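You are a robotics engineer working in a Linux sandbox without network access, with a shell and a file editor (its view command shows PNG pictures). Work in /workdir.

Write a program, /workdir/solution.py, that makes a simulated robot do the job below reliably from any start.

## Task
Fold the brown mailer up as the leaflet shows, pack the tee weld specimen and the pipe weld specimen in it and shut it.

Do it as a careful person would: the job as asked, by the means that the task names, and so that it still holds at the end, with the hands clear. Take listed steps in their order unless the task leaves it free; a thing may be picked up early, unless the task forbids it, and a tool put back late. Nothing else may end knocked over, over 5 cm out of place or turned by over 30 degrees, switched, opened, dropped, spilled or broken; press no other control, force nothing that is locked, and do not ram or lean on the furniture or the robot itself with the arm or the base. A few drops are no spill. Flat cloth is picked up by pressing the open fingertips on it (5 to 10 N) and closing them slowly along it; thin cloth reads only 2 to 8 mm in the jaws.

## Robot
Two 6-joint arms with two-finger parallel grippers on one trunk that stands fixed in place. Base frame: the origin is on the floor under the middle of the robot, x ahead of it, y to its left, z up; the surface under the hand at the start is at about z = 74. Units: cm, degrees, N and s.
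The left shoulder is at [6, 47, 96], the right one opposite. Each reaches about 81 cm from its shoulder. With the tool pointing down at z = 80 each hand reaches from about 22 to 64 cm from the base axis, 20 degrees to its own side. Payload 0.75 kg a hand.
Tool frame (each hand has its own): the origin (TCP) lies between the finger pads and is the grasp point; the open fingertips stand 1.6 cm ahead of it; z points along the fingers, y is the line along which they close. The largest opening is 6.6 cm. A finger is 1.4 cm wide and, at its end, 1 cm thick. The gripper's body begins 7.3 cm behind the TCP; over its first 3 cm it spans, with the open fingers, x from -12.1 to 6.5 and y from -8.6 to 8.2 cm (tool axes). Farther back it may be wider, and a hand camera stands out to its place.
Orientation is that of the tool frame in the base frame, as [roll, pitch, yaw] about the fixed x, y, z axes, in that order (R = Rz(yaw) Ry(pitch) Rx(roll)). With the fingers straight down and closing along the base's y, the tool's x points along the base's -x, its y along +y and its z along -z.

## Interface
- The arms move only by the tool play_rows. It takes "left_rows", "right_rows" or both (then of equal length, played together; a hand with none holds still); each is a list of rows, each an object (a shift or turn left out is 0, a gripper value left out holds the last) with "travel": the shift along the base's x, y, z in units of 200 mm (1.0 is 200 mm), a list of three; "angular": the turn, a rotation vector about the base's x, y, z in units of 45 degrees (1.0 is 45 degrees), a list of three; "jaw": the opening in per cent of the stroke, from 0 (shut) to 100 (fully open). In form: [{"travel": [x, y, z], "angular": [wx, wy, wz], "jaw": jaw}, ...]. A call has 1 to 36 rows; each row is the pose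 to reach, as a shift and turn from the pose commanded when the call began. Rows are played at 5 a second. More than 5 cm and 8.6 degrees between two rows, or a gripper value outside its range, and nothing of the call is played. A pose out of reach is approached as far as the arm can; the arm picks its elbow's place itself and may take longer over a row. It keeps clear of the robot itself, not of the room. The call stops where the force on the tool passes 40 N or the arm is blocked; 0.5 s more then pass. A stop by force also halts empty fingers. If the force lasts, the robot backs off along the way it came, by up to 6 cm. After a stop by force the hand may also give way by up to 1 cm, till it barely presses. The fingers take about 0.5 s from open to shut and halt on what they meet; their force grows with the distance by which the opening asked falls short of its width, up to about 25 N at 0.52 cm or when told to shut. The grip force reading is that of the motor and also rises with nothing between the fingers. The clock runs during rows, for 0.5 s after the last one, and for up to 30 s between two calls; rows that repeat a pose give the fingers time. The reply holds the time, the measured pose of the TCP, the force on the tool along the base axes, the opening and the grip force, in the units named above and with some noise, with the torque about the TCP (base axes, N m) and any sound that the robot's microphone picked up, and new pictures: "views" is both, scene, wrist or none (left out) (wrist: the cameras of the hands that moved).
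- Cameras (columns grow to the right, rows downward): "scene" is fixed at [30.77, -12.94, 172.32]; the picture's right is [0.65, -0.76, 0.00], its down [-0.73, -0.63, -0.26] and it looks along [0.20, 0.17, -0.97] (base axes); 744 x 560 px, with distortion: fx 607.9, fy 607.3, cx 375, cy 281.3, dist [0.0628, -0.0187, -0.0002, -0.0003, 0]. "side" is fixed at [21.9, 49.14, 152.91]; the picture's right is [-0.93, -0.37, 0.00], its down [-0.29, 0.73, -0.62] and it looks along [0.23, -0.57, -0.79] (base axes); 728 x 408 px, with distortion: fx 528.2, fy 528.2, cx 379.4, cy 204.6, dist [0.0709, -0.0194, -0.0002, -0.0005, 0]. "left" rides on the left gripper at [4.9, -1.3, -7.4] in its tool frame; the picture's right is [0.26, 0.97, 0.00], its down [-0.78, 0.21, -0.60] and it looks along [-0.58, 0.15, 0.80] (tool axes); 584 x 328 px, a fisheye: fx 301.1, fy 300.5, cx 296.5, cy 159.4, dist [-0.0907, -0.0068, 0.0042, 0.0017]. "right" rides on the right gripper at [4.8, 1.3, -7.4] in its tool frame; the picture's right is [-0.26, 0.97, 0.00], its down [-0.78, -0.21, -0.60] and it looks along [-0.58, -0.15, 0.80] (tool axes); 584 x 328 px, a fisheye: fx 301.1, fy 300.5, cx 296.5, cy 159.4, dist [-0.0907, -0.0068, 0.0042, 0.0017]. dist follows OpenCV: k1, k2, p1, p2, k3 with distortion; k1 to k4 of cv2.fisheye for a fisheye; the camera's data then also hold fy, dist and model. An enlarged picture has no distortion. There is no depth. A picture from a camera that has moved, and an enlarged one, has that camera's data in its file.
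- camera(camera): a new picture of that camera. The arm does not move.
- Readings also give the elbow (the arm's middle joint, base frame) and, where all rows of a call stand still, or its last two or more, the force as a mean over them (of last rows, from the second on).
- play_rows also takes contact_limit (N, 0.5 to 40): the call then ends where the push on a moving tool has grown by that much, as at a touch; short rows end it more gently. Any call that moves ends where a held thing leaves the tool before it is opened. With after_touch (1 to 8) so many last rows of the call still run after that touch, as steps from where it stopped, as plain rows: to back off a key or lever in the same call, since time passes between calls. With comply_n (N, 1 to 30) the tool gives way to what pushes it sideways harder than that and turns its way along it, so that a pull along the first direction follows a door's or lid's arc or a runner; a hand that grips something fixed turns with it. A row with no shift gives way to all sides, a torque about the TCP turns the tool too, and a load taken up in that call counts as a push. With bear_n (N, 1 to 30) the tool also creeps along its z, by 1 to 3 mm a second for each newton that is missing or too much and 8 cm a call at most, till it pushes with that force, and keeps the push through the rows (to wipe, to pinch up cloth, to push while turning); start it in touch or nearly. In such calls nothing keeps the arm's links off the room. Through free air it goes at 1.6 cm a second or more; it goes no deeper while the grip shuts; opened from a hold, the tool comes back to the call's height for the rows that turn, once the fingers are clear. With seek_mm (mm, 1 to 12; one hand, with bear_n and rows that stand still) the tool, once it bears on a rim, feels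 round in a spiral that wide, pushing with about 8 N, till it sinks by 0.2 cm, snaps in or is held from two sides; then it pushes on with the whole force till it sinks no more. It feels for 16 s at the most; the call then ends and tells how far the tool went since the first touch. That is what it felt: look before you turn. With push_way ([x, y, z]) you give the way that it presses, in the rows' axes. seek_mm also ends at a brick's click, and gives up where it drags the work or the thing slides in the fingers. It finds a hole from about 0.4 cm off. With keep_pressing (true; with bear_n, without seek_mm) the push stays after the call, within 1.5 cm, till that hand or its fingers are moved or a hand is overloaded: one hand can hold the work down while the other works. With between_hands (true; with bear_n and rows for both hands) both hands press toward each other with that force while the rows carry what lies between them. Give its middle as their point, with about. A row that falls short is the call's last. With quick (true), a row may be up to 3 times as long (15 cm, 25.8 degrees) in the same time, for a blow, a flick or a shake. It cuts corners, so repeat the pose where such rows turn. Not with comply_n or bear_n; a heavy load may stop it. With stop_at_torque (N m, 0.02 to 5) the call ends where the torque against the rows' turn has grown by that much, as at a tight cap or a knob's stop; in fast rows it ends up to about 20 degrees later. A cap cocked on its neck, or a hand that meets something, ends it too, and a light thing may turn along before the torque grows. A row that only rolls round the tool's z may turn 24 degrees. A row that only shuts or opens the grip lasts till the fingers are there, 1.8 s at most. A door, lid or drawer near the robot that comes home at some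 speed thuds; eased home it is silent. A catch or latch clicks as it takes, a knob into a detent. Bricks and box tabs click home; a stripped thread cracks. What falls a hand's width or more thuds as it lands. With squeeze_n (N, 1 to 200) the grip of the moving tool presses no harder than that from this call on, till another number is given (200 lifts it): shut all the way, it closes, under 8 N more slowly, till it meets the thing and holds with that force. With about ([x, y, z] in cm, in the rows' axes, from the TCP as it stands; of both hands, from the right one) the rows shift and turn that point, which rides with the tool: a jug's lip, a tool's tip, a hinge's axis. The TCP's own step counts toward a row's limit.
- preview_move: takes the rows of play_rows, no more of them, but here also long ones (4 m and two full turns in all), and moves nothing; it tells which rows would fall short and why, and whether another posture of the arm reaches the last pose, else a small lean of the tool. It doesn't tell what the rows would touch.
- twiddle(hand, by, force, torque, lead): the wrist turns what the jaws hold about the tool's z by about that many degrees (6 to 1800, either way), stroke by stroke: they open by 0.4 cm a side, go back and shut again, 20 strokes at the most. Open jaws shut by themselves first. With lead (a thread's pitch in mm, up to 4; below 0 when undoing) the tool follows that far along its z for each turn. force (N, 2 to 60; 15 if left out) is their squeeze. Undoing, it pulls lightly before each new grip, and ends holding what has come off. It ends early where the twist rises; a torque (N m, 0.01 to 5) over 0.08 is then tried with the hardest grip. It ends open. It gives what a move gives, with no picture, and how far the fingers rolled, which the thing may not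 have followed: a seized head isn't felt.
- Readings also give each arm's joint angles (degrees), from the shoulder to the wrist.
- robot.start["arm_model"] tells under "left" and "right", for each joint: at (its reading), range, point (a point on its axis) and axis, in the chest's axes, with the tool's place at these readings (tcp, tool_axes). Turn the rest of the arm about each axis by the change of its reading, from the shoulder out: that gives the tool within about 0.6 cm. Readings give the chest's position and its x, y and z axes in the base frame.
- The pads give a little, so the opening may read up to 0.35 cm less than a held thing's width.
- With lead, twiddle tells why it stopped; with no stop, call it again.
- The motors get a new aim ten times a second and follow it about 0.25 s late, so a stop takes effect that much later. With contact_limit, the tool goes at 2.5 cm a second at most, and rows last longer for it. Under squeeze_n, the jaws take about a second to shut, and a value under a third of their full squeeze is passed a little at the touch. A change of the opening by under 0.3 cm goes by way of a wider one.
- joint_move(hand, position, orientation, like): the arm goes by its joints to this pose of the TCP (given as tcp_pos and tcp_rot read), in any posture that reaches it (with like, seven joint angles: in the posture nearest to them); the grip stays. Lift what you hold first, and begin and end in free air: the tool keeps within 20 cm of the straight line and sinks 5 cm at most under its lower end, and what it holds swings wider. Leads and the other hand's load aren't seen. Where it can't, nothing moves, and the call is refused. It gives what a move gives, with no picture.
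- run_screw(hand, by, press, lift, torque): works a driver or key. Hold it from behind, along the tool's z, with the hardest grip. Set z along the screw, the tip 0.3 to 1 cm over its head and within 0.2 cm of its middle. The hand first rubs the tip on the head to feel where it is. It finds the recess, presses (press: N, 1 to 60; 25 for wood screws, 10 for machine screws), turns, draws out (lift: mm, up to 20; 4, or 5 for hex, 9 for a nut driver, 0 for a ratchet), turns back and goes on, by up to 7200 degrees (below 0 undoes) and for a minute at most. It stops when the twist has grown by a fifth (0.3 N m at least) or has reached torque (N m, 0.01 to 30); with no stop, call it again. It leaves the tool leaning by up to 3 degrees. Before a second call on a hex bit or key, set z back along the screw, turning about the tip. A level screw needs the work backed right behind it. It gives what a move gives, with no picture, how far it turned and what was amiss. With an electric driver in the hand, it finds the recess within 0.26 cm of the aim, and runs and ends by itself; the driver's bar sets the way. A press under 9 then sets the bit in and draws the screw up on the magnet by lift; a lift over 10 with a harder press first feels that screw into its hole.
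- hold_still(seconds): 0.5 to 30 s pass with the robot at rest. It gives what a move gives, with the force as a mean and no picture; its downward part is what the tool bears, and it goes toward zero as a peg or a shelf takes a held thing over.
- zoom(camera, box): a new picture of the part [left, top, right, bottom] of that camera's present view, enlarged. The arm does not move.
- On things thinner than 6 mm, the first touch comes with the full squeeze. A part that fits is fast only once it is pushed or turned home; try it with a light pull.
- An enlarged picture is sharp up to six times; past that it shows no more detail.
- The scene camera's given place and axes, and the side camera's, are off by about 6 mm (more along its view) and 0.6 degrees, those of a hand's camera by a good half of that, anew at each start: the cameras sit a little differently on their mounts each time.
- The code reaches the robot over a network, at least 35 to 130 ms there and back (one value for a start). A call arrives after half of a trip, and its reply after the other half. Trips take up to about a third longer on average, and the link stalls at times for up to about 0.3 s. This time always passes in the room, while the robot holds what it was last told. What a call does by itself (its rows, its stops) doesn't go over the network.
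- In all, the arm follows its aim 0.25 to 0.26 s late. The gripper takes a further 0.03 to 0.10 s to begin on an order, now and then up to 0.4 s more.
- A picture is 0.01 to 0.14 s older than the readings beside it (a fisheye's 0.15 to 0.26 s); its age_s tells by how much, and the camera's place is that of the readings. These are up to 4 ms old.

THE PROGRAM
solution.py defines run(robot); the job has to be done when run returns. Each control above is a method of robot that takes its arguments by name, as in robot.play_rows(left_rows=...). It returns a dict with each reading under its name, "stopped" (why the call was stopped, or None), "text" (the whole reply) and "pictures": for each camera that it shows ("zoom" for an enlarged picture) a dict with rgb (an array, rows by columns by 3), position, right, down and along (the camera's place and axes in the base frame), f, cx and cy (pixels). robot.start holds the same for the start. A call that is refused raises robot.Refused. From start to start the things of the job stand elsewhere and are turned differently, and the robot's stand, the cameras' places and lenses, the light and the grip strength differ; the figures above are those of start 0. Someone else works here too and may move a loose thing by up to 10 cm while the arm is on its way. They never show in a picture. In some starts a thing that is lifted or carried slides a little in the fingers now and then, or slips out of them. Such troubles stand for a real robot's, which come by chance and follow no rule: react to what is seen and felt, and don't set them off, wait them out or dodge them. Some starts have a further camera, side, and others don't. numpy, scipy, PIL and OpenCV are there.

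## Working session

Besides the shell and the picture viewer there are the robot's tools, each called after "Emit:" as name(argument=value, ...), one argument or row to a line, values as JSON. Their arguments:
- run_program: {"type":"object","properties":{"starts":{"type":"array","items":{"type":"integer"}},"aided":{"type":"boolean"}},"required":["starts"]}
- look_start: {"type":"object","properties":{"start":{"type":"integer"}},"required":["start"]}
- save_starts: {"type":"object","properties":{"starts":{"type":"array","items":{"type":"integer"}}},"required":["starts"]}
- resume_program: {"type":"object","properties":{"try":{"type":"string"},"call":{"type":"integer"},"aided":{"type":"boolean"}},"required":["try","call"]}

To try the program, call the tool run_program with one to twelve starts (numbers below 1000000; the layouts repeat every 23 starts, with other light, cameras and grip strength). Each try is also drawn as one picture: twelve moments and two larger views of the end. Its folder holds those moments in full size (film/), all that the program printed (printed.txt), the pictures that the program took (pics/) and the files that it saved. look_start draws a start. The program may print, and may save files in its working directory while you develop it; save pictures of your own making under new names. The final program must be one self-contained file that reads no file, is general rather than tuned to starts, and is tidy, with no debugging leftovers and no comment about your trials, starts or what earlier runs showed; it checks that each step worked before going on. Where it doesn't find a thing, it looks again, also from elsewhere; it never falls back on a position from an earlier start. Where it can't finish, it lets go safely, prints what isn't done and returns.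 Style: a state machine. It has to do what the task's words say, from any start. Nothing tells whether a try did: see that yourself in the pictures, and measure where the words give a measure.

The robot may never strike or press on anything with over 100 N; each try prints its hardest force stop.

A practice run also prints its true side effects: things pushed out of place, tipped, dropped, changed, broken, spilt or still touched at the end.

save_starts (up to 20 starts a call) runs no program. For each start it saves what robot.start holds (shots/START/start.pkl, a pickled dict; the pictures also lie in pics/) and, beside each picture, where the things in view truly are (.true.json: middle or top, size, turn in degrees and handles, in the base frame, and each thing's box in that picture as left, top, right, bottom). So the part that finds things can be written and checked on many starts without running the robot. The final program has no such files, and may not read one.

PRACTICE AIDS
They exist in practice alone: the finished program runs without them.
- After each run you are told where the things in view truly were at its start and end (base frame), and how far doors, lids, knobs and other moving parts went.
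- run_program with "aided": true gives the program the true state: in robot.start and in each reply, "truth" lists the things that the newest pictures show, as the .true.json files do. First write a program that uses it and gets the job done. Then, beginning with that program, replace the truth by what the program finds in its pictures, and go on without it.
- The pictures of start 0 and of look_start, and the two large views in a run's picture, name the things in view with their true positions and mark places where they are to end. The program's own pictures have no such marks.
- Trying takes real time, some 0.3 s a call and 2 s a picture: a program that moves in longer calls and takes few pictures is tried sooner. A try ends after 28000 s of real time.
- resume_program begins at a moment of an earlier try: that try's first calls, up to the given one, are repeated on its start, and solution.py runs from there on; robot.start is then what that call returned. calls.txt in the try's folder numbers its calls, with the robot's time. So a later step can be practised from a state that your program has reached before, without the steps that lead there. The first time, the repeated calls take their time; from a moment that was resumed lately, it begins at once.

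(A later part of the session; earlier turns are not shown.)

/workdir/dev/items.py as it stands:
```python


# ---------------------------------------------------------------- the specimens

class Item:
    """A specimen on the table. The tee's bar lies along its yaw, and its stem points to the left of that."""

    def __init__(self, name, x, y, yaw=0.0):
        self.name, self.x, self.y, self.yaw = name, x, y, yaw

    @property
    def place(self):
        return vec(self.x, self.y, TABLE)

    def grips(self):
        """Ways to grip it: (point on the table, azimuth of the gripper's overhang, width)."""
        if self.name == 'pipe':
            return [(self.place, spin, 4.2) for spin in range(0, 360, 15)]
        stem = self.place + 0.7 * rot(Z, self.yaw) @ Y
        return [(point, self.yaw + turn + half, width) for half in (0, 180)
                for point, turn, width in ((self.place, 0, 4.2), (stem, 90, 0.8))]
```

```bash
cd /workdir; cat src/fit.py src/items.py
```

```text
# ---------------------------------------------------------------- seeing the mailer while it is being folded

CREASES = NAMES[1:]
CELL, CORNER = 0.1, vec(-23, -12)


def blank_chart():
    """The flat blank as a picture in which each panel has its number, from 1."""
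    chart = np.zeros((400, 460), np.uint8)
    for number, panel in enumerate(PANELS.values(), 1):
        cv2.fillPoly(chart, [np.round(((np.array(panel[3]) - CORNER) / CELL - 0.5) * 8).astype(np.int32)], number, shift=3)
    return chart


def lineage(name):
    return [] if name == 'floor' else [name] + lineage(PANELS[name][0])


CHART = blank_chart()
EDGES = [edge_points(panel[3], 0.5) for panel in PANELS.values()]
EDGE_POINT, EDGE_OUT = (np.concatenate(a) for a in zip(*EDGES))
EDGE_PANEL = np.concatenate([[i] * len(points) for i, (points, _) in enumerate(EDGES)])
CARRIED = np.array([[crease in lineage(name) for crease in CREASES] for name in NAMES])


def frames(box):
    """Axes and origins of all panels in the base frame."""
    Rs, ts = map(np.array, zip(*placements(box.angles).values()))
    return box.R @ Rs, box.world(ts)


def cast(axes, origins, eye, rays):
    """The panel that each ray meets first (-1 for none) and how far off."""
    o = np.einsum('pi,pij->pj', eye - origins, axes).astype(np.float32)[:, :, None]
    d = axes.transpose(0, 2, 1).astype(np.float32) @ rays.T.astype(np.float32)
    far = -o[:, 2] / np.where(np.abs(d[:, 2]) < 1e-4, 1e-4, d[:, 2])
    u, v = ((o[:, i] + far * d[:, i] - np.float32(CORNER[i])) / CELL for i in (0, 1))
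    met = cv2.remap(CHART, u, v, cv2.INTER_NEAREST) == np.arange(1, len(axes) + 1)[:, None]
    far = np.where(met & (far > 0), far, np.inf)
    nearest = far.min(0)
    return np.where(np.isfinite(nearest), far.argmin(0), -1), nearest


class Evidence:
    """A thinned-out view: which of its rays show card, which show table, and how bright the card is."""

    def __init__(self, view, box, step):
        pixels = np.mgrid[2:view.w - 2:step, 2:view.h - 2:step].reshape(2, -1).T
        brown, light = (a[pixels[:, 1], pixels[:, 0]] for a in (view.brown, view.light))
        rays = view.rays(pixels)
        near = np.linalg.norm(np.cross(box.world(0, 4, 3) - view.position, rays), axis=1) < 30
        keep = near & ((brown > 0.55) | (light > 0.5))
        self.eye, self.rays = view.position, rays[keep]
        self.card, self.shade = brown[keep] > 0.55, np.log(light[keep] + 0.05)

    def cost(self, axes, origins):
        """Low where the panels cover card and nothing else, and each is of one shade."""
        panel = cast(axes, origins, self.eye, self.rays)[0]
        good = (panel >= 0) & self.card
        count, total = np.bincount(panel[good], None, len(NAMES)), np.bincount(panel[good], self.shade[good], len(NAMES))
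        spread = 8 * (self.shade[good] - (total / np.maximum(count, 1))[panel[good]]) ** 2
        return (panel >= 0).sum() - 2 * good.sum() + np.minimum(spread, 1.2).sum()


def search_box(views, guesses, loose):
    """The mailer as it roughly is: near one of the guesses, its loose creases at any angle. The last view is the widest."""
    evidence = [Evidence(view, guesses[0], 5 if view.fisheye else 7) for view in views]
    expected = guesses[0].angles

    def cost(b, some=evidence):
        axes, origins = frames(b)
        return sum(e.cost(axes, origins) for e in some) + 0.05 * sum(min(abs(b.angles[k] - expected[k]), 40) for k in loose)

    def shifted(b, x, y, yaw):
        return Box(b.x + x, b.y + y, b.yaw + yaw, b.angles)

    def folded(b, name, angle):
        return b.bent({name: angle, name.replace('inner', 'top'): angle})

    def polish(box):
        for size in (1.0, 0.5, 0.3):
            for _ in range(3):
                before = box
                for way in np.diag([size, size, 4 * size]):
                    box = min([box] + [shifted(box, *(k * way)) for k in (-1, 1, -2, 2)], key=cost)
                if box is before:
                    break
            for name in loose:
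                angles = np.arange(0, 121, 10) if size > 0.3 else box.angles[name] + vec(-6, -3, 3, 6)
                box = min([box] + [folded(box, name, a) for a in angles], key=cost)
        return box

    grid = np.mgrid[-12:13:2, -12:13:2, -24:25:12].reshape(3, -1).T
    moved = min((shifted(guesses[0], *move) for move in grid), key=lambda b: cost(b, evidence[-1:]))
    starts = [min(guesses, key=cost)]
    if np.linalg.norm(moved.origin - starts[0].origin) > 2.5 or abs(moved.yaw - starts[0].yaw) > 13:
        starts.append(min((moved.bent(g.angles) for g in guesses), key=cost))
    return min(map(polish, starts), key=cost)


def find_edges(view, box, reach):
    """The card's edges that a view should show: their points, panels, image normals, offsets in pixels and weights."""
    axes, origins = frames(box)
    R = axes[EDGE_PANEL]
    points = np.einsum('nij,nj->ni', R, EDGE_POINT) + origins[EDGE_PANEL]
    out, face = np.einsum('nij,nj->ni', R, EDGE_OUT), R[:, :, 2]
    pixels, normals = image_normals(view, points, np.cross(face, out), out)
    points += face * MID * np.sign(((view.project(points + MID * face) - pixels) * normals).sum(1))[:, None]
    pixels = view.project(points)
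    distance = np.linalg.norm(points - view.position, axis=1)
    inner, depth = cast(axes, origins, view.position, view.rays(pixels - 3.5 * normals))
    outer, behind = cast(axes, origins, view.position, view.rays(pixels + 3.5 * normals))
    rim = outer < 0
    step = (behind > distance + 1.0) | (np.abs((axes[outer, :, 2] * face).sum(1)) < 0.8)
    shown = view.inside(pixels, reach + 4) & (inner == EDGE_PANEL) & (outer != EDGE_PANEL) & (rim | step) & (behind > distance - 1.0)
    points, pixels, normals, rim = points[shown], pixels[shown], normals[shown], rim[shown]
    s = np.arange(-reach - 3, reach + 3.01, 0.5)
    line = pixels[:, None] + s[None, :, None] * normals[:, None]
    card, light = np.clip(sample(view.brown, line), 0, 1), sample(view.light, line)

    def sides(a):
        total = np.cumsum(a, 1)
        return (total[:, 5:-7] - total[:, :-12]) / 5, (total[:, 11:-1] - total[:, 6:-6]) / 5
    (card_in, card_out), (shade_in, shade_out) = sides(card), sides(np.log(light + 0.05))
    strength = np.where(rim[:, None], (card_in - card_out) * np.clip((shade_out + 1.2) / 0.4, 0.3, 1),
                        2 * np.abs(shade_in - shade_out) * np.minimum(card_in, card_out))
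    s = s[6:-6]
    i = (strength * np.exp(-0.5 * (s / reach) ** 2))[:, 1:-1].argmax(1) + 1
    low, peak, high = (strength[np.arange(len(i)), i + k] for k in (-1, 0, 1))
    offset = s[i] + np.clip(0.25 * (high - low) / np.maximum(2 * peak - low - high, 1e-3), -0.5, 0.5)
    weight = np.clip((peak - 0.12) / 0.4, 0, 1) * np.where(rim, 1, 0.5)
    return points, EDGE_PANEL[shown], normals, offset, weight


def refine_box(views, box, slack, play):
    """Fits the mailer, and each view's camera within its play (cm, degrees), to the card's edges.

    slack: how far x, y, yaw and each crease may stray. Returns the mailer and the share of the edges that fit.
    """
    own = len(slack)
    spread = np.concatenate([slack] + [np.repeat(p, 3) for p in play])
    moved = np.zeros(len(spread))
    for reach in (10, 7, 5, 3, 3):
        axes, origins = frames(box)
        hinges = np.array([[R @ vec(*PANELS[n][1], 0) + t, R @ PANELS[n][2]] for n, R, t in zip(CREASES, axes[1:], origins[1:])])
        parts = []
        for k, view in enumerate(views):
            points, panels, normals, offset, weight = find_edges(view, box, reach)
            slopes = pixel_slopes(view, points, normals)
            J = np.zeros((len(points), len(spread)))
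            J[:, :2], J[:, 2] = slopes[:, :2], np.radians(np.cross(points - box.origin, slopes)[:, 2])
            J[:, 3:own] = np.radians((np.cross(points[:, None] - hinges[:, 0], slopes[:, None]) * hinges[:, 1]).sum(2)) * CARRIED[panels]
            J[:, own + 6 * k:own + 6 * k + 6] = -np.c_[slopes, np.radians(np.cross(points - view.position, slopes))]
            parts.append((J, offset, weight))
        J, offset, weight = map(np.concatenate, zip(*parts))
        step = np.zeros(len(spread))
        for _ in range(6):
            w = weight / (1 + ((offset - J @ step) / (reach / 3)) ** 2) / 4 ** 2
            step = np.linalg.solve(J.T @ (w[:, None] * J) + np.diag(spread ** -2.0), J.T @ (w * offset) - moved / spread ** 2)
        moved += step
        box = Box(*step[:3] + (box.x, box.y, box.yaw), box.angles).bent({k: box.angles[k] + a for k, a in zip(CREASES, step[3:])})
        for view, change in zip(views, step[own:].reshape(-1, 6)):
            view.position, view.axes = view.position + change[:3], rot_of(np.radians(change[3:])) @ view.axes
    return box, np.sum((weight > 0.2) & (np.abs(offset - J @ step) < 1.5)) / max(len(weight), 100)


def see_box(views, guesses, loose, firm):
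    """The mailer that the views show, and the share of its edges that fit. Firm creases keep their angles."""
    views = [copy.copy(view) for view in views]
    slack = [3, 3, 10] + [0.5 if k in firm else 8 if k.replace('top', 'inner') in loose else 4 for k in CREASES]
    play = [(0.1, 0.3) if view.fisheye else (0.02, 0.03) for view in views]
    return refine_box(views, search_box(views, guesses, loose), slack, play)


def register(view, box):
    """Corrects a fixed camera's pose so that it shows the flat blank where it is; returns the share of edges that fit."""
    seen = find_blank(view, box.yaw + np.arange(-6, 7, 2))[0]
    view.axes = rot_of(np.cross(unit(seen.origin - view.position), unit(box.origin - view.position))) @ view.axes
    for _ in range(2):
        share = refine_box([view], box, [0.01] * (3 + len(CREASES)), [(0.6, 0.6)])[1]
    return share


# ---------------------------------------------------------------- the specimens and the table

class Item:
    """A specimen that lies flat. The tee's bar lies along its yaw, and its stem points to the left of that."""

    def __init__(self, name, x, y, yaw=0.0, merit=0.0):
        self.name, self.x, self.y, self.yaw, self.merit = name, x, y, yaw, merit

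    @property
    def place(self):
        return vec(self.x, self.y, TABLE)

    def grips(self):
        """Ways to grip it: (point on the table, azimuth of the gripper's overhang, width)."""
        if self.name == 'pipe':
            return [(self.place, spin, 4.2) for spin in range(0, 360, 15)]
        stem = self.place + 0.5 * rot(Z, self.yaw) @ Y
        return [(point, self.yaw + turn + half, width) for half in (0, 180)
                for point, turn, width in ((self.place, 0, 4.2), (stem, 90, 0.8))]


HEIGHT = 1.6
# how dark the shade round its foot is, how bright its top may be, its radius with that shade, and a sure match
LOOKS = {'tee': (1.3, (-0.4, 0.3), 3.6, 0.73), 'pipe': (1.6, (-1.0,), 3.2, 0.57)}


def details(image, step):
    return cv2.GaussianBlur(image, (0, 0), 0.12 / step) - cv2.GaussianBlur(image, (0, 0), 0.7 / step)


def likeness(name, yaw, eye, grid, step):
    """A specimen as the eye sees it, drawn in the plane of its top: that top, and how it darkens the rest."""
    def cover(down, welds):
        x, y = ((grid + (grid - eye[:2]) * down / eye[2]) @ rot(Z, yaw)[:2, :2]).transpose(2, 0, 1)
        if name == 'pipe':
            depth = 0.23 - np.abs(np.hypot(x, y) - 1.87)
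        else:
            depth = np.max([np.minimum(2.5 - np.abs(x), 0.4 - np.abs(y + 1.7)), np.minimum(0.4 - np.abs(x), 2.1 - np.abs(y)),
                            np.minimum(welds - np.hypot(x, y + 1.3), y + 1.3)], 0)
        return np.clip(0.5 + depth / step, 0, 1).astype(np.float32)

    layers = [cover(down, 1.2) for down in np.linspace(0, HEIGHT, 4)]
    top, figure = cover(0, 0), np.max(layers, 0)
    return top, figure - top + LOOKS[name][0] * cv2.GaussianBlur(layers[-1], (0, 0), 0.8 / step) * (1 - figure)


def match_item(view, name, middle, half, step, yaws, on_card):
    """A specimen's best place within half of a point, and by how much that is better than a sure match."""
    _, gleams, radius, sure = LOOKS[name]
    z, n, m = TABLE + HEIGHT + CARD * on_card, int((half + 4) / step), int(4 / step)
    grid = np.mgrid[-n:n + 1, -n:n + 1].transpose(1, 2, 0) * step
    pixels = view.project(np.dstack([grid + middle[:2], np.full(grid.shape[:2], z)]))
    light, card = np.log(sample(view.light, pixels) + 0.15), (sample(view.brown, pixels) > 0.55).astype(np.uint8)
    card = cv2.dilate(cv2.erode(card, np.ones((int(1.2 / step),) * 2)), np.ones((int(1.7 / step),) * 2))
    used = (view.inside(pixels) & ((card == 0) | on_card)).astype(np.float32)
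    around = cv2.GaussianBlur(light * used, (0, 0), 1 / step) / (cv2.GaussianBlur(used, (0, 0), 1 / step) + 1e-4)
    light = details(np.where(used > 0, light, around), step) * used
    patch = grid[n - m:n + m + 1, n - m:n + m + 1]
    disc = (np.linalg.norm(patch, axis=2) < radius).astype(np.float32)
    energy = np.sqrt(np.maximum(cv2.matchTemplate(light * light, disc, cv2.TM_CCORR), 0) + 0.02 ** 2 * disc.sum())
    found = []
    for yaw in yaws if name == 'tee' else [0]:
        top, shade = likeness(name, yaw, view.position - (*middle[:2], z), patch, step)
        for gleam in gleams:
            model = details(gleam * top - shade, step) * disc
            score = cv2.matchTemplate(light, model / np.linalg.norm(model), cv2.TM_CCORR) / energy
            i, j = np.unravel_index(score.argmax(), score.shape)
            found.append(Item(name, *grid[i + m, j + m] + middle[:2], yaw, score[i, j] - sure))
    return max(found, key=merit)


def merit(item):
    return item.merit


def find_item(view, name, middle, radius, on_card=False):
    """What is most like a specimen within a radius of a point."""
    tile = 4 if view.fisheye else 9
    steps = np.arange(tile - radius, radius, 2 * tile)
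    spots = [middle + vec(x, y, 0) for x in steps for y in steps]
    found = [match_item(view, name, spot, tile, 0.25, range(0, 360, 15), on_card) for spot in spots]
    return max((match_item(view, name, item.place, 0.6, 0.1, item.yaw + np.arange(-10, 11, 2.5), on_card)
                for item in sorted(found, key=merit)[-3:]), key=merit)


def gaps(points, others):
    """Each point's distance, seen from above, from the nearest of the others."""
    if not len(others):
        return np.full(len(points), np.inf)
    return cKDTree(np.asarray(others)[:, :2]).query(np.asarray(points)[:, :2])[0]


class Table:
    """Where the table is bare, where the leaflet's pictures are, and where the mailer is to be worked on."""

    def __init__(self, view, box):
        grid = table_grid(1.0, (10, 85), (-60, 60)).reshape(-1, 3)
        pixels = view.project(grid)
        seen, blank = view.inside(pixels), gaps(grid, card_points(box)) < 1.6
        brown, light = sample(view.brown, pixels), sample(view.light, pixels)
        around = np.median(light[seen & ~blank & (gaps(grid, card_points(box)) < 5)])
        self.leaflet = grid[seen & (brown > 0.6) & (gaps(grid, card_points(box)) > 3) & (grid[:, 0] > box.x)]
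        bare = blank | (seen & (light > 0.8 * around))
        self.bare, self.barred = grid[bare], grid[~bare]
        self.flat = min((Box(x, y, SQUARE) for x in np.arange(29.5, 35.1, 0.5) for y in range(-6, 7, 2)), key=self.drawbacks)
        self.work = Box(37.0, self.flat.y, SQUARE)

    def drawbacks(self, flat):
        """Of a place for the flat blank: it must lie on the table and clear of the leaflet."""
        borne = np.r_[flat.world([(x, y, 0) for x in (-14, 14) for y in (-3, 0, 3)]),
                      Box(37.0, flat.y, SQUARE).world([(-19, y, 0) for y in (-6, 0, 6)])]
        crowded = max(4.5 - gaps(flat.world(RIM[0]), self.leaflet).min(), 0)
        return 5 * crowded + (gaps(borne, self.bare) > 0.8).sum() + 0.1 * abs(flat.y) + 0.2 * (35 - flat.x)

    def in_use(self, box):
        """Points over which the mailer or the fingers will pass."""
        places = [box.toward(self.flat, f) for f in np.linspace(0, 1, 9)] + [self.work]
        reach = [(s * x, y, 0) for s in (1, -1) for x in (12, 16, 20, 24, 27) for y in (-7, 0, 7) if x < 21 or y == 0]
        return np.concatenate([card_points(Box(b.x, b.y, b.yaw)) for b in places]
                              + [self.work.world(reach), self.flat.world(reach + [(15, 16.7, 0)])])
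```

```bash
cd /workdir; cat dev/over.py dev/reach.py dev/mk2.py dev/lib.py dev/show.sh dev/bs.py dev/search.py; cat dev/mock.py
```

```text
import pickle, traceback, sys, time, base64, zlib
np.set_printoptions(precision=2, suppress=True, linewidth=190)
LOG = open('log.txt', 'w')
def log(*a):
    LOG.write(' '.join(str(x) for x in a).replace('np.float64', '') + '\n'); LOG.flush()
SHORT = {'front wall': 'front', 'back wall': 'back', 'lid': 'lid', 'tuck flap': 'tuck'}
for _n, _s in (('right', 'R'), ('left', 'L')):
    SHORT.update({_n + ' front ear': 'fear' + _s, _n + ' back ear': 'bear' + _s, _n + ' lid wing': 'wing' + _s,
                  _n + ' outer wall': 'outer' + _s, _n + ' wall top': 'top' + _s, _n + ' inner wall': 'inner' + _s})
def truth(reply):
    out = {}
    for t in reply.get('truth', []):
        n = t['name'].replace('brown mailer', '').strip()
        if t['name'] == 'brown mailer': out['box'] = (*t['centre'], t['yaw'], t['tilt'])
        elif n in SHORT and 'now' in t: out[SHORT[n]] = t['now']
        elif 'specimen' in n: out[n.split()[0]] = (*t['centre'], t['yaw'], t['tilt'])
    return out
LATEST = {}; TAG = ['']; MOCKED = lambda: 'MOCK' in globals()
SKIP = {'play', 'follow', 'move', 'go', 'f', 'take', 'wait', 'sweep', 'travel', 'rise', '<dictcomp>', '<listcomp>', '<lambda>'}
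def caller():
    f = sys._getframe(2); via = ''
    while f.f_code.co_name in SKIP:
        via = f.f_code.co_name if f.f_code.co_name in ('wait', 'sweep', 'travel', 'rise') else via
        f = f.f_back
    return f.f_code.co_name + ('.' + via if via else '')
class Spy:
    def __init__(self, robot): self.r = robot; self.n = 0; self.start = robot.start; self.Refused = robot.Refused; self.shown = {}; self.pending = None; LATEST.update(truth(robot.start))
    def __getattr__(self, k):
        def f(**a):
            try: out = getattr(self.r, k)(**a)
            except self.Refused as e:
                log('!! refused', k, str(e)[:200]); raise
            self.n += 1; LATEST.update(truth(out)); self.clock = out.get('clock', 0)
            if out.get('stopped') or 'out of reach' in out.get('text', ''): log('!! #%d' % self.n, str(out.get('stopped'))[:90], [l[:90] for l in out['text'].split('\n') if 'reach' in l])
            for l in out.get('text', '').split('\n'):
                if not MOCKED() and any(w in l.lower() for w in ('click', 'thud', 'heard')): log('   sound #%d' % self.n, l[:100])
            return out
        return f
    def changes(self):
        o = ''
        for k, v in LATEST.items():
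            old = self.shown.get(k)
            if isinstance(v, tuple):
                if old is None or np.abs((vec(*v) - old) * (5, 5, 5, 0.7, 0.7)).max() > 1.2: o += ' %s(%.1f %.1f %.1f %.0f %.0f)' % (k, *v); self.shown[k] = v
            elif abs(v - (old or 0)) > 1.5: o += ' %s=%.0f' % (k, v); self.shown[k] = v
        return o
class Stop(Exception): pass
class DevJob(Job):
    gauge = None
    def note(self, arms):
        name = caller()
        if not self.box or name == 'settle': return
        o = '%s #%d t%.0f ' % (name, self.robot.n, self.reply['clock'])
        for arm in arms:
            F = np.linalg.norm(self.reply.get(arm.name + '_ft_force', 0))
            o += '%s%s e%s g%.1f %s' % (arm.name[0], self.box.local(arm.pose()[0]).round(1), (arm.error() @ self.box.R).round(1), arm.gap, 'F%.0f ' % F if F > 18 else '')
        log(' ', re.sub(r' +', ' ', o).replace('[ ', '[').replace(' ]', ']') + '|' + self.robot.changes())
    def play(self, steps, **k):
        if MOCKED() and self.box: MOCK.boxes[MOCK.n + 1] = copy.deepcopy(self.box)
        try: return super().play(steps, **k)
        finally: self.note(steps)
    def to_gauge(self, t):
        g = self.gauge; p = g[0] @ vec(*t[:3]) + g[1]
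        return p[0], p[1], t[3] + g[2]
    def calibrate(self):
        super().calibrate()
        if 'box' in LATEST:
            t = LATEST['box']; d = self.box.yaw - t[3]; D = rot(Z, d)
            self.gauge = (D, self.box.origin - D @ vec(t[0], t[1], 74), d)
        log('cal', [a.offset.round(1) for a in self.arms.values()], self.box.origin, round(self.box.yaw, 1), LATEST.get('box'))
    def survey(self):
        super().survey()
        if MOCKED(): self.table = Table(colours(View(self.robot.start['pictures']['scene'])), self.box); self.table.bare = table_grid(1.0, (28, 60), (-50, 50)).reshape(-1, 3); self.table.barred = []; self.table.flat.y = self.table.work.y = -6 if self.box.yaw < -150 else 0
        log('table flat', self.table.flat.origin, 'leaflet', len(self.table.leaflet), self.table.leaflet[:, 0].min(initial=99), 'in way', self.in_the_way())
    def grip_for(self, item):
        out = super().grip_for(item); log('   grip', item.name, out[0].name, 'tilt', out[3], 'width', out[4])
        if MOCKED(): MOCK.width = out[4]
        return out
    def keep(self, kind, views, **more):
        def lean(v): return {k: x for k, x in v.__dict__.items() if k not in ('light', 'brown')}
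        t = {k: self.to_gauge(v) + (v[2], v[4]) if isinstance(v, tuple) and self.gauge else v for k, v in LATEST.items()}
        pickle.dump(dict(views=[lean(v) for v in views], truth=t, box=self.box and self.box.__dict__, **more), open('%s%03d.pkl' % (kind, self.robot.n), 'wb'))
    def look(self, loose=(), others=()):
        if MOCKED(): MOCK.box = copy.deepcopy(self.box)
        global see_box
        real, rec = see_box, []
        def spy(views, guesses, loose, firm):
            out = (copy.deepcopy(guesses[0]), 1.0) if MOCKED() else real(views, guesses, loose, firm); rec.append(round(float(out[1]), 2))
            if len(rec) % 2 and not MOCKED(): self.keep('look', views, guesses=[g.__dict__ for g in guesses], loose=loose, firm=firm)
            return out
        see_box = spy
        try: super().look(loose, others)
        finally: see_box = real
        b = self.box; o = 'LOOK #%d q%s (%.1f %.1f %.0f) ' % (self.robot.n, rec, b.x, b.y, b.yaw) + ' '.join('%s=%.0f' % (k, b.angles[k]) for k in loose)
        if self.gauge and not MOCKED():
            t = self.to_gauge(LATEST['box']); e = vec(b.x - t[0], b.y - t[1], wrap(b.yaw - t[2]))
            o += ' | err' + (' %s' % e if np.abs(e * (1, 1, 0.2)).max() > 0.25 else '') + ''.join(' %s%+.0f' % (k, b.angles[k] - LATEST.get(k, 0)) for k in CREASES if abs(b.angles[k] - LATEST.get(k, 0)) > (12 if k[:3] in ('top', 'inn') else 4.5))
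        log(o)
    def hand_view(self, arm):
        v = super().hand_view(arm)
        if not MOCKED(): self.keep('hand', [v], caller=caller(), items={k: i.__dict__ for k, i in self.items.items()})
        return v
    def find_items(self, names):
        if MOCKED():
            for n in names: self.items.setdefault(n, Item(n, *self.to_gauge(LATEST[n])))
            return
        super().find_items(names); log('ITEMS #%d' % self.robot.n, *[self.item_error(self.items[n]) for n in names])
    def close_look(self, arm, item):
        if MOCKED(): return item
        seen = super().close_look(arm, item); log('CLOSE #%d' % self.robot.n, self.item_error(seen)); return seen
    def look_inside(self, arm):
        tip = arm.aim[0]
        if MOCKED():
            self.travel({arm: (self.at(1, 0, -2, 10), self.box.R @ tool(270, LEAN, 90), OPEN)}); n = TAG[0].split()[2]; self.items[n] = Item(n, *tip[:2]); return [n]
        out = super().look_inside(arm); log('INSIDE #%d' % self.robot.n, *[self.item_error(self.items[n]) for n in out])
        if TRUE_ITEMS:
            for n in SPECIMENS:
                t = Item(n, *self.to_gauge(LATEST[n]))
                if self.on_floor(t) and n not in out: log('!! missed inside', n); self.items[n] = t; out.append(n)
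        return out
    def item_error(self, i):
        t = self.to_gauge(LATEST[i.name]) if self.gauge else (i.x, i.y, i.yaw)
        return '%s(%.1f %.1f %.0f) m%.2f err(%.1f %.1f %.0f)' % (i.name, i.x, i.y, i.yaw, i.merit, i.x - t[0], i.y - t[1], wrap(i.yaw - t[2]) if i.name == 'tee' else 0)
    def attempt(self, state):
        if STOP and state.name.startswith(STOP): raise Stop()
        TAG[0] = state.name; self.save(state.name)
        log('>>', state.name, '#%d t%.0f' % (self.robot.n, self.reply['clock']))
        def act():
            try: state.act()
            except (Trouble, self.robot.Refused) as e:
                log('!! trouble:', str(e)[:100], '@', [f.name for f in traceback.extract_tb(sys.exc_info()[2]) if f.name not in SKIP][1:]); raise
        super().attempt(state._replace(act=act))
        if state.reached and not state.reached(): log('!! not reached:', state.name)
    def save(self, name):
        def pack(v):
            if isinstance(v, (View, Box, Arm, Item, Table)): return ('OBJ', type(v).__name__, {k: pack(x) for k, x in v.__dict__.items() if k not in ('rgb', 'light', 'brown')})
            return {k: pack(x) for k, x in v.items()} if type(v) is dict else v
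        d = {k: pack(v) for k, v in self.__dict__.items() if k not in ('robot', 'reply', 'left', 'right')}
        pickle.dump((self.robot.n, name, d), open('state%03d.pkl' % self.robot.n, 'wb'))
    def states(self):
        states = super().states()
        if self.__dict__.get('begin'):
            i = [s.name for s in states].index(self.begin)
            states = [s._replace(reached=lambda: True) if k < i and i > 7 else s for k, s in enumerate(states)]
        return states
def unpack(v):
    if isinstance(v, tuple) and len(v) == 3 and isinstance(v[0], str) and v[0] == 'OBJ':
        o = object.__new__(globals()[v[1]]); o.__dict__ = unpack(v[2]); return o
    return {k: unpack(x) for k, x in v.items()} if type(v) is dict else v

def run(robot):
    robot = Spy(robot)
    try:
        if RESUME:
            robot.n, name, d = pickle.loads(zlib.decompress(base64.b64decode(RESUME)))
            job = DevJob.__new__(DevJob); job.__dict__.update(unpack(d)); job.robot = robot; job.reply = dict(clock=0)
            job.left, job.right = job.arms['left'], job.arms['right']; job.begin = name if name != 'sliding' else job.to_do[0]
            if MOCKED():
                for h, a in job.arms.items(): a.offset = a.offset * 0; a.aim_q = a.solve(*a.aim); MOCK.q[h] = a.aim_q; MOCK.cmd[h] = a.order = a.aim; MOCK.jaw[h] = a.jaw
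                MOCK.n = robot.n
        else:
            job = DevJob(robot)
        job.work(); log('== DONE t%.0f' % job.reply['clock'], {k: LATEST.get(k) for k in ('lid', 'tuck', 'front', 'back')})
    except Stop:
        log('== stop t%.0f' % job.reply['clock'])
    except (Trouble, robot.Refused) as e:
        log('== GAVE UP', e, job.to_do[0]); job.withdraw()
    except Exception:
        log('== CRASH', traceback.format_exc()[-900:])
"""reach.py [step...]: joint margins of each primitive over box poses (no robot)."""
exec(open('/workdir/dev/lib.py').read())
st=pickle.load(open('/workdir/shots/14/start.pkl','rb'))
class Rb:
    start=st
    class Refused(Exception): pass
class Dry(Job):
    def follow(self,stops,hold=0,**k):
        f=sys._getframe(1)
        while f.f_code.co_name in('move','go','sweep','travel','rise','press','<dictcomp>'): f=f.f_back
        for arm,row in stops.items():
            for tip,R,jaw,q in row:
                m=np.minimum(q-LOW,HIGH-q); m[2]=min(m[2],q[2]-20); m=m-(2,1.5,1.5,5,5,5); j=m.argmin()
                if m[j]<self.worst[0]: self.worst=(m[j],'%s:%d %s j%d=%.0f'%(f.f_code.co_name,f.f_lineno,arm.name[0],j+1,q[j]))
                self.rows.append((f.f_code.co_name,f.f_lineno,{a.name:((tip,R,jaw) if a is arm else (*a.aim,a.jaw)) for a in self.arms.values()},arm.name,dict(self.box.angles)))
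            arm.aim,arm.jaw,arm.aim_q=row[-1][:2],row[-1][2],row[-1][3]; arm.q=arm.aim_q; arm.read=arm.aim; arm.gap=arm.jaw
    def settle(self,*a,**k): pass
    def wait(self,*a,**k): pass
    def creep(self,arm,shift,rows): self.go(arm,(arm.aim[0]+shift,),speed=2)
    def look_inside(self,arm): pass
A0=dict(back=40,wingR=4); A1=dict(A0,front=60); A2=dict(A0,front=85); A3=dict(A2,back=85); A4=dict(A3,fearR=88,bearR=88); A5=dict(A4,fearL=88,bearL=88); A6=dict(A5,outerL=38)
A7=dict(A6,outerR=90,topR=90,innerR=90); A8=dict(A7,outerL=90,topL=90,innerL=90); A9=dict(A8,wingR=92,wingL=92); A10=dict(A9,tuck=46)
STEPS=dict(raise_front=(A0,lambda j:j.raise_front(j.box)),set_front=(A1,lambda j:j.set_front()),set_back=(A2,lambda j:j.set_back()),earsR=(A3,lambda j:j.fold_ears(1)),earsL=(A4,lambda j:j.fold_ears(-1)),
 startL=(A5,lambda j:j.start_side(-1)),lockR=(A6,lambda j:j.lock_side(1)),relockR=(dict(A6,outerR=52,topR=50,innerR=50),lambda j:j.lock_side(1)),lockL=(A7,lambda j:j.lock_side(-1)),wingR=(A8,lambda j:j.fold_wing(1)),wingL=(dict(A8,wingR=92),lambda j:j.fold_wing(-1)),
 tuck=(A9,lambda j:j.fold_tuck()),shut=(A10,lambda j:j.shut_lid()),slide=(A3,lambda j:j.slide(Box(37,0,-90))))
def dry(name,pose):
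    global LOW,HIGH
    j=Dry(Rb); LOW,HIGH=j.left.low.copy(),j.left.high.copy()
    for a in j.arms.values(): a.low=a.low-12; a.high=a.high+12
    j.box=Box(*pose).bent(STEPS[name][0]); j.worst=(99,''); j.rows=[]
    for s in (1,-1):
        a=j.hand(s); t,R,jaw=j.look_pose(s); a.q=a.aim_q=a.solve(t,R,HOME); a.aim=a.read=(t,R)
    try: STEPS[name][1](j)
    except Trouble as e: j.worst=(-20,str(e)[-40:])
    return j
if __name__=='__main__':
  poses=eval(os.environ.get('POSES','[(37,0,-90),(39,3,-90),(39,-3,-90),(35,3,-96),(35,-3,-84),(38,0,-96),(38,0,-84)]')) if (os:=__import__('os')) else 0
  for name in sys.argv[1:] or STEPS:
    r=[dry(name,p).worst for p in poses]; print('%-11s'%name,' '.join('%4.0f'%w[0] for w in r),'|',min(r)[1],'|',r[0][1])
"""mk2.py [final] [true] [stop=STATE] [resume=RUNDIR:CALL] -> solution.py"""
import sys,glob,base64,zlib,ast,os
os.chdir('/workdir'); o=dict((a.split('=',1)+[1])[:2] for a in sys.argv[1:])
s=''.join(open(f'src/{p}.py').read() for p in 'geo arm see cali room fit items hands folds pack states'.split())
if 'final' not in o:
    res=''
    if 'resume' in o:
        r,n=o['resume'].split(':'); d=sorted(glob.glob(f'runs/{r}'))[0]; res=base64.b64encode(zlib.compress(open(f'{d}/state{int(n):03d}.pkl','rb').read())).decode()
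    s+=f'\n\nRESUME={res!r}\nSTOP={o.get("stop","")!r}\nTRUE_ITEMS={"true" in o}\n'+open('dev/over.py').read()
ast.parse(s); open('solution.py','w').write(s)
import pickle,sys,glob,time
exec(''.join(open(f'/workdir/src/{p}.py').read() for p in 'geo arm see cali room fit items hands folds pack states'.split()))
np.set_printoptions(precision=2,suppress=True,linewidth=180)
def mkview(d):
    v=View.__new__(View); v.__dict__.update(d); return colours(v)
def mkbox(d):
    b=Box(d['x'],d['y'],d['yaw']); b.angles.update(d['angles']); return b
def load(f):
    d=pickle.load(open(f,'rb')); d['views']=[mkview(v) for v in d['views']]
    if d.get('box'): d['box']=mkbox(d['box'])
    return d
def sheet(tiles,cols,path='/workdir/w/a.png'):
    h=max(t.shape[0] for t in tiles); w=max(t.shape[1] for t in tiles); rows=-(-len(tiles)//cols)
    S=np.zeros((rows*h,cols*w,3),np.uint8)
    for i,t in enumerate(tiles): S[i//cols*h:i//cols*h+t.shape[0],i%cols*w:i%cols*w+t.shape[1]]=t
    cv2.imwrite(path,S[...,::-1])
#!/bin/sh
# show.sh RUN_startN "state" lines [width] [occurrence]
awk -v a="$2" -v n="$3" -v o="${5:-1}" 'index($0,">> " a)==1{c++} c>=o&&k<n{print;k++}' /workdir/runs/$1/log.txt | sed 's/-0\. /0 /g; s/-0\.]/0]/g; s/ t[0-9]* / /; s/ 74\.[12] / /' | cut -c1-${4:-170}
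"""bs.py RUN [all] : batch summary"""
import sys,glob,re
for d in sorted(glob.glob('/workdir/runs/%s*'%sys.argv[1]),key=lambda d:int(d.split('start')[1])):
    st=int(d.split('start')[1]); print('--- %s (layout %d)'%(d.split('/')[-1],st%23)); state=''; last=None
    try: L=open(d+'/log.txt').read().split('\n')
    except FileNotFoundError: continue
    for l in L:
        if l.startswith('>>'): state=l[3:]; continue
        show=l.startswith(('!!','==')) or (len(sys.argv)>2 and l.startswith(('LOOK','table','ITEMS','CLOSE')))
        if l.startswith('LOOK') and (re.search(r'err .',l) or ',' in l.split(']')[0]): show=True
        if l.startswith(('ITEMS','CLOSE')) and any(abs(float(a))>0.5 or abs(float(b))>0.5 or abs(float(c))>8 for a,b,c in re.findall(r'err\((\S+) (\S+) (\S+)\)',l)): show=True
        if 'left the tool' in l and 'locking' in state or 'not reached: making' in l: show=False
        if 'thud' in l: show=True
        if show:
            key=re.sub(r'[#t]\d+','',l)
            if key!=last: print('  [%s] %s'%(re.sub(r' the','',state),l[:170]))
            last=key
import pickle,sys,os
for _p in 'geo arm see cali room items task task2 task3 grip'.split():
    if os.path.exists(f'/workdir/dev/{_p}.py'): exec(open(f'/workdir/dev/{_p}.py').read()) if _p not in('task','task2','task3') else None
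exec(''.join(open(f'/workdir/dev/{p}.py').read() for p in('task','task2','task3','task4') if os.path.exists(f'/workdir/dev/{p}.py')))
np.set_printoptions(precision=1,suppress=True,linewidth=200)
from scipy.spatial import ConvexHull
from functools import lru_cache
class _R: start=pickle.load(open('/workdir/shots/0/start.pkl','rb'))
J=Job(_R); J.box=Box(35,0,-90)
@lru_cache(None)
def hulls(jaw,side):
    o={}
    for n,B in gripper_boxes(jaw,side).items():
        H=ConvexHull(B); pts=np.concatenate([B]+[B[i]+(B[j]-B[i])*np.linspace(0,1,4)[1:-1,None] for i in range(len(B)) for j in range(i)])
        o[n]=(np.unique(H.equations.round(4),axis=0),pts,B)
    return o
PP={}
for n in NAMES:
    g=np.stack(np.meshgrid(np.arange(-22,22,1.),np.arange(-12,27,1.),[0]),-1).reshape(-1,3); PP[n]=np.r_[g[within(PANELS[n][3],g)],edge_points(PANELS[n][3],.6)[0]]
def cloud(angles,touch=()):
    pl=placements({**J.box.angles,**angles}); W={n:J.box.world(PP[n]@pl[n][0].T+pl[n][1]) for n in NAMES}
    W={n:p for n,p in W.items() if p[:,2].max()>74.5}; lab=np.concatenate([[n]*len(p) for n,p in W.items()])
    return np.concatenate(list(W.values())),lab,np.isin(lab,touch)
def clear(s,pose,C,O=None):
    tip,R,jaw=pose; P,lab,touch=C; L=((P-tip)@R); near=np.abs(L).max(1)<24; best=(9,'')
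    if O is not None: LO=(O-tip)@R
    for part,(E,pts,B) in hulls(round(jaw,1),-s).items():
        w=tip+B@R.T; d=(L@E[:,:3].T+E[:,3]).max(1); t=part[:3]
        d=d+np.where(touch,{'tip':3,'roo':1.0}.get(t,0),{'tip':.4}.get(t,0)); i=d.argmin()
        best=min(best,(d[i],t+'/'+lab[i]),(np.maximum(w[:,0]-16,w[:,2]-83).min()-2,t+'/trunk'))
        if t!='tip': best=min(best,(w[:,2].min()-74+(t=='roo'),t+'/table'))
        if O is not None: best=min(best,((LO@E[:,:3].T+E[:,3]).max(1).min()-1.5,t+'/other'))
    return best
def others(s,pose):
    return None if pose is None else np.concatenate([pose[0]+p@pose[1].T for _,p,_ in hulls(round(pose[2],1),s).values()])
def best(s,frames,other=None,touch=(),spins=range(-45,300,15),tilts=range(0,71,10),towards=range(-180,180,15),n=6,cap=2.0):
    """frames: [(angles, R -> (tip,R,jaw))]"""
    Cs=[cloud(a,touch) for a,_ in frames]; O=others(s,other); res=[]; arm=J.hand(s)
    for tl in tilts:
        for tw in (towards if tl else [0]):
            for sp in spins:
                R=J.facing(s,sp,tl,tw); c=(9,'')
                for k,((a,f),C) in enumerate(zip(frames,Cs)):
                    d=clear(s,f(R),C,O); c=min(c,(d[0],d[1]+'@%d'%k))
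                    if c[0]<-0.3: break
                else: res.append((min(c[0],cap),c[1],sp,tl,tw))
    res.sort(key=lambda r:(-round(r[0],1),r[3])); out=0
    for c,why,sp,tl,tw in res:
        R=J.facing(s,sp,tl,tw); qs=[arm.solve(*f(R)[:2],HOME,5) for _,f in (frames[0],frames[len(frames)//2],frames[-1])]
        if any(q is None for q in qs) or min(q[4] for q in qs)<18: continue
        print('  %.1f %s spin %d tilt %d toward %d q2 %.0f q5 %.0f q6 %.0f'%(c,why,sp,tl,tw,max(q[1] for q in qs),min(q[4] for q in qs),qs[0][5])); out+=1
        if out>=n: break
    if not out: print('  none of',len(res))
def check(s,poses,other=None,touch=()):
    O=others(s,other)
    for a,p in poses:
        q=J.hand(s).solve(*p[:2],HOME,3); c=clear(s,p,cloud(a,touch),O)
        print('  ',{k:round(v) for k,v in a.items()},J.box.local(p[0]),'%.1f %s'%c,None if q is None else np.round(q[[1,4,5]]))
"""Kinematic stand-in: python3 dev/mock.py START  (runs solution.py in w/mock)"""
import sys,os,pickle,json,copy
WD='/workdir/w/mock'+(sys.argv[1] if len(sys.argv)>2 else ''); os.makedirs(WD,exist_ok=True); os.chdir(WD)
G={'__name__':'sol'}; exec(compile(open('/workdir/solution.py').read(),'solution.py','exec'),G); globals().update({k:v for k,v in G.items() if not k.startswith('__')})
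class Refused(Exception): pass
class Mock:
    Refused=Refused
    def __init__(s,st):
        s.start=pickle.load(open(f'/workdir/shots/{st}/start.pkl','rb')); s.t=0; s.n=0; s.np=0
        s.things=json.load(open(f'/workdir/shots/{st}/pics/000_scene.true.json'))['things']; s.start['truth']=s.things
        t=[t for t in s.things if t['name']=='brown mailer'][0]; s.box=Box(*t['centre'][:2],t['yaw'])
        s.a={h:Arm(h,s.start) for h in HANDS}; s.cmd={h:a.read for h,a in s.a.items()}; s.q={h:a.q.copy() for h,a in s.a.items()}; s.jaw={h:6.6 for h in HANDS}
        s.mount={}
        for h,a in s.a.items():
            v=View(s.start['pictures'][h]); p,R=a.read; s.mount[h]=((v.position-p)@R,R.T@v.axes)
        s.trace=[]; s.boxes={}
    def reply(s,text='click'):
        r=dict(stopped=None,text=text,clock=s.t,pictures={},truth=s.things); s.n+=1
        for h,a in s.a.items():
            p,R=a.chain(s.q[h])[:2]; p[2]=max(p[2],74.0+1.0*abs(R[2,1])*(1+s.jaw[h]/2)+0.7*abs(R[2,0]))
            r.update({h+'_tcp_pos':list(p-1.6*R[:,2]),h+'_tcp_rot':list(Rotation.from_matrix(R).as_euler('xyz',degrees=True)),h+'_joint angles':list(np.insert(s.q[h],2,0)),h+'_finger_gap':max(s.jaw[h],getattr(s,'width',0)),h+'_ft_force':[0,0,0],h+'_gripper_force':0})
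        return r
    def joint_move(s,hand,position,orientation,like=None):
        R=from_euler(orientation); p=vec(*position)+1.6*R[:,2]; q=s.a[hand].solve(p,R,vec(*like)[JOINTS],0)
        assert q is not None; s.q[hand]=q; s.cmd[hand]=(p,R); s.t+=2; return s.reply()
    def play_rows(s,left_rows=None,right_rows=None,views=None,**k):
        json.dumps([left_rows,right_rows,k]); out={}
        for h,rows in (('left',left_rows),('right',right_rows)):
            if rows is None: continue
            assert 1<=len(rows)<=36; p0,R0=s.cmd[h]; p0=p0-1.6*R0[:,2]; pl,Rl=p0,R0; out[h]=[]
            for r in rows:
                p=p0+20*vec(*r['travel']); R=rot_of(np.radians(45*vec(*r['angular'])))@R0
                assert np.linalg.norm(p-pl)<=5 and np.degrees(np.linalg.norm(rotvec(R@Rl.T)))<=8.6,'row too long'; pl,Rl=p,R
                q=s.a[h].solve(p+1.6*R[:,2],R,s.q[h],0); assert q is not None,('reach',h,p); s.q[h]=q; s.jaw[h]=r['jaw']*.066; s.cmd[h]=(p+1.6*R[:,2],R); out[h].append((*s.cmd[h],s.jaw[h],q))
        assert len({len(v) for v in out.values()})==1
        n=len(next(iter(out.values())))
        for i in range(n): s.trace.append({h:out[h][i] if h in out else (*s.cmd[h],s.jaw[h],s.q[h]) for h in HANDS}|{'tag':G.get('TAG',[''])[0],'call':s.n+1})
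        s.t+=0.5+0.2*n; r=s.reply()
        if views in('wrist','both'): r['pictures']={h:s.pic(h) for h in out}
        return r
    def hold_still(s,seconds): s.t+=seconds; return s.reply()
    def pic(s,cam,box=None):
        p=dict(s.start['pictures'][cam]); s.np+=1
        if cam in HANDS:
            t,R=s.a[cam].chain(s.q[cam])[:2]; ax=R@s.mount[cam][1]; p.update(position=t+R@s.mount[cam][0],right=ax[:,0],down=ax[:,1],along=ax[:,2])
        if box is not None:
            k=744/(box[2]-box[0]); p=dict(p,f=p['f']*k,fy=None,cx=(p['cx']-box[0])*k,cy=(p['cy']-box[1])*k,dist=None,model=None,rgb=np.zeros((int((box[3]-box[1])*k),744,3),np.uint8))
        v=View(p); im=np.full_like(p['rgb'],200); pl=placements(s.box.angles)
        for n in NAMES:
            P=s.box.world(edge_points(PANELS[n][3],0.1)[0]@pl[n][0].T+pl[n][1]); cv2.fillPoly(im,[np.round(np.clip(v.project(P),-3e3,3e3)*16).astype(np.int32)],(190,150,100),cv2.LINE_AA,4)
        p['rgb']=im; return p
    def camera(s,camera): s.n+=1; return dict(pictures={camera:s.pic(camera)},text='',truth=s.things)
    def zoom(s,camera,box): s.n+=1; return dict(pictures={'zoom':s.pic(camera,box)},text='',truth=s.things)
G['Arm'].order_for=lambda self,q,way: self.chain(q-self.offset)[:2]
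m=Mock(int(sys.argv[1])); G['MOCK']=m; G['run'](m); print('calls',m.n,'pictures',m.np,'time',round(m.t))
if len(sys.argv)<3 or sys.argv[2]=='c': exec(open('/workdir/dev/clear.py').read())
if os.environ.get('ELBOW'):
    cal={}
    for l in open('log.txt'):
        mm=re.match(r'  (\S+) #(\d+)',l)
        if mm: cal[int(mm.group(2))]=mm.group(1)
    worst={}
    for f in m.trace:
        for h in HANDS:
            k=(f['tag'],cal.get(f['call'],'?'),h); worst[k]=min(worst.get(k,99),f[h][3][1])
    print([(k,round(v)) for k,v in worst.items() if v<float(os.environ['ELBOW'])])
```

```bash
cd /workdir; sed -n 1,70p src/see.py; python3 dev/reach.py
```

```text
# ---------------------------------------------------------------- seeing the flat blank

def colours(view):
    """Adds to a view how brown and how bright each pixel is, the table being white."""
    image = cv2.GaussianBlur(view.rgb.astype(np.float32), (0, 0), 0.7)
    small = image[::4, ::4].reshape(-1, 3)
    small = small[(small.max(1) < 252) & (small.min(1) > 20)]
    blue = small[:, 2]
    white = np.median(small[blue >= np.percentile(blue, 88)], 0)
    image = image / white
    view.light = image.mean(2)
    view.brown = (image[..., 0] - image[..., 2]) / (image[..., 0] + image[..., 2] + 0.25)
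    card = view.brown[view.brown > 0.1]
    view.brown /= np.median(card) if len(card) > 300 else 0.22
    return view


class Box:
    """The mailer's place on the table and the angle of each crease."""

    def __init__(self, x, y, yaw, angles=None):
        self.x, self.y, self.yaw = x, y, yaw
        self.angles = dict.fromkeys(NAMES, 0.0) if angles is None else dict(angles)

    def bent(self, angles):
        return Box(self.x, self.y, self.yaw, {**self.angles, **angles})

    def toward(self, other, share):
        """The mailer a share of the way to another's place."""
        x, y, _ = self.origin + share * (other.origin - self.origin)
        return Box(x, y, self.yaw + share * wrap(other.yaw - self.yaw), self.angles)

    def near(self, other, along_x, along_y, degrees):
        return abs(self.x - other.x) < along_x and abs(self.y - other.y) < along_y and abs(wrap(self.yaw - other.yaw)) < degrees

    @property
    def R(self):
        return rot(Z, self.yaw)

    @property
    def origin(self):
        return vec(self.x, self.y, TABLE)

    def world(self, *p):
        return self.origin + np.asarray(p[0] if len(p) == 1 else p, float) @ self.R.T

    def local(self, p):
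        return (p - self.origin) @ self.R


def table_grid(step, x=(0, 90), y=(-60, 60)):
    xs, ys = np.arange(*x, step), np.arange(*y, step)
    return np.stack(np.broadcast_arrays(xs[:, None], ys[None], TABLE), -1)


def find_blank(view, yaws=range(-180, 180, 3)):
    """The flat blank's best place in a view, and the share of it that was seen."""
    step, half = 0.6, 48
    grid = table_grid(step, (-10, 95), (-65, 65))
    pixels = view.project(grid)
    seen = view.inside(pixels) & ((grid - view.position) @ view.axes[:, 2] > 1)
    card = (seen & (sample(view.brown, pixels) > 0.55)).astype(np.float32)
    table = (seen & (card == 0) & (sample(view.light, pixels) > 0.55)).astype(np.float32)
    best = (-np.inf, None)
    for yaw in yaws:
        shape = np.zeros((2 * half + 1,) * 2, np.uint8)
        for panel in PANELS.values():
            corners = np.array(panel[3]) @ rot(Z, yaw)[:2, :2].T / step + half
raise_front   13   14    4   18   15    8   15 | raise_front:1381 l j2=65 | raise_front:1381 l j2=55
set_front     30   25   32   29   34   30   28 | set_front:1419 r j2=44 | set_front:1419 r j2=38
set_back       8    0    7   14    9   12   -2 | set_back:1435 r j2=71 | set_back:1440 r j2=60
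earsR          0    3    4    1   -8    4   -5 | hold_wall:1454 l j6=178 | leave_wall:1462 l j6=170
earsL          0    4    3   -8    1   -5    4 | hold_wall:1454 r j6=178 | leave_wall:1462 r j6=170
startL        -0    3    5  -13    8   -8   13 | leave_wall:1462 r j6=183 | hold_wall:1454 r j6=170
lockR         -0    2    3    8  -13   12   -8 | leave_wall:1462 l j6=183 | hold_wall:1454 l j6=170
relockR       -0    2    3    8  -13   12   -8 | leave_wall:1462 l j6=183 | hold_wall:1454 l j6=170
lockL         -0    3    5  -13    8   -8   13 | leave_wall:1462 r j6=183 | hold_wall:1454 r j6=170
wingR         18   23   15   20    5   23   11 | fold_wing:1607 l j6=165 | fold_wing:1593 l j6=152
wingL         18   15   23    5   20   11   23 | fold_wing:1607 r j6=165 | fold_wing:1593 r j6=152
tuck          12  -20   14   21   30   19    7 | right hand cannot reach [46.2  0.7 97.1] | fold_tuck:1618 r j3=33
shut           9    7    2    9   14    0   12 | shut_lid:1654 l j2=68 | shut_lid:1654 l j2=60
slide         -0   -0   -0   -0   -0   -0   -7 | hold_wall:1454 l j6=177 | hold_wall:1454 l j6=170
```

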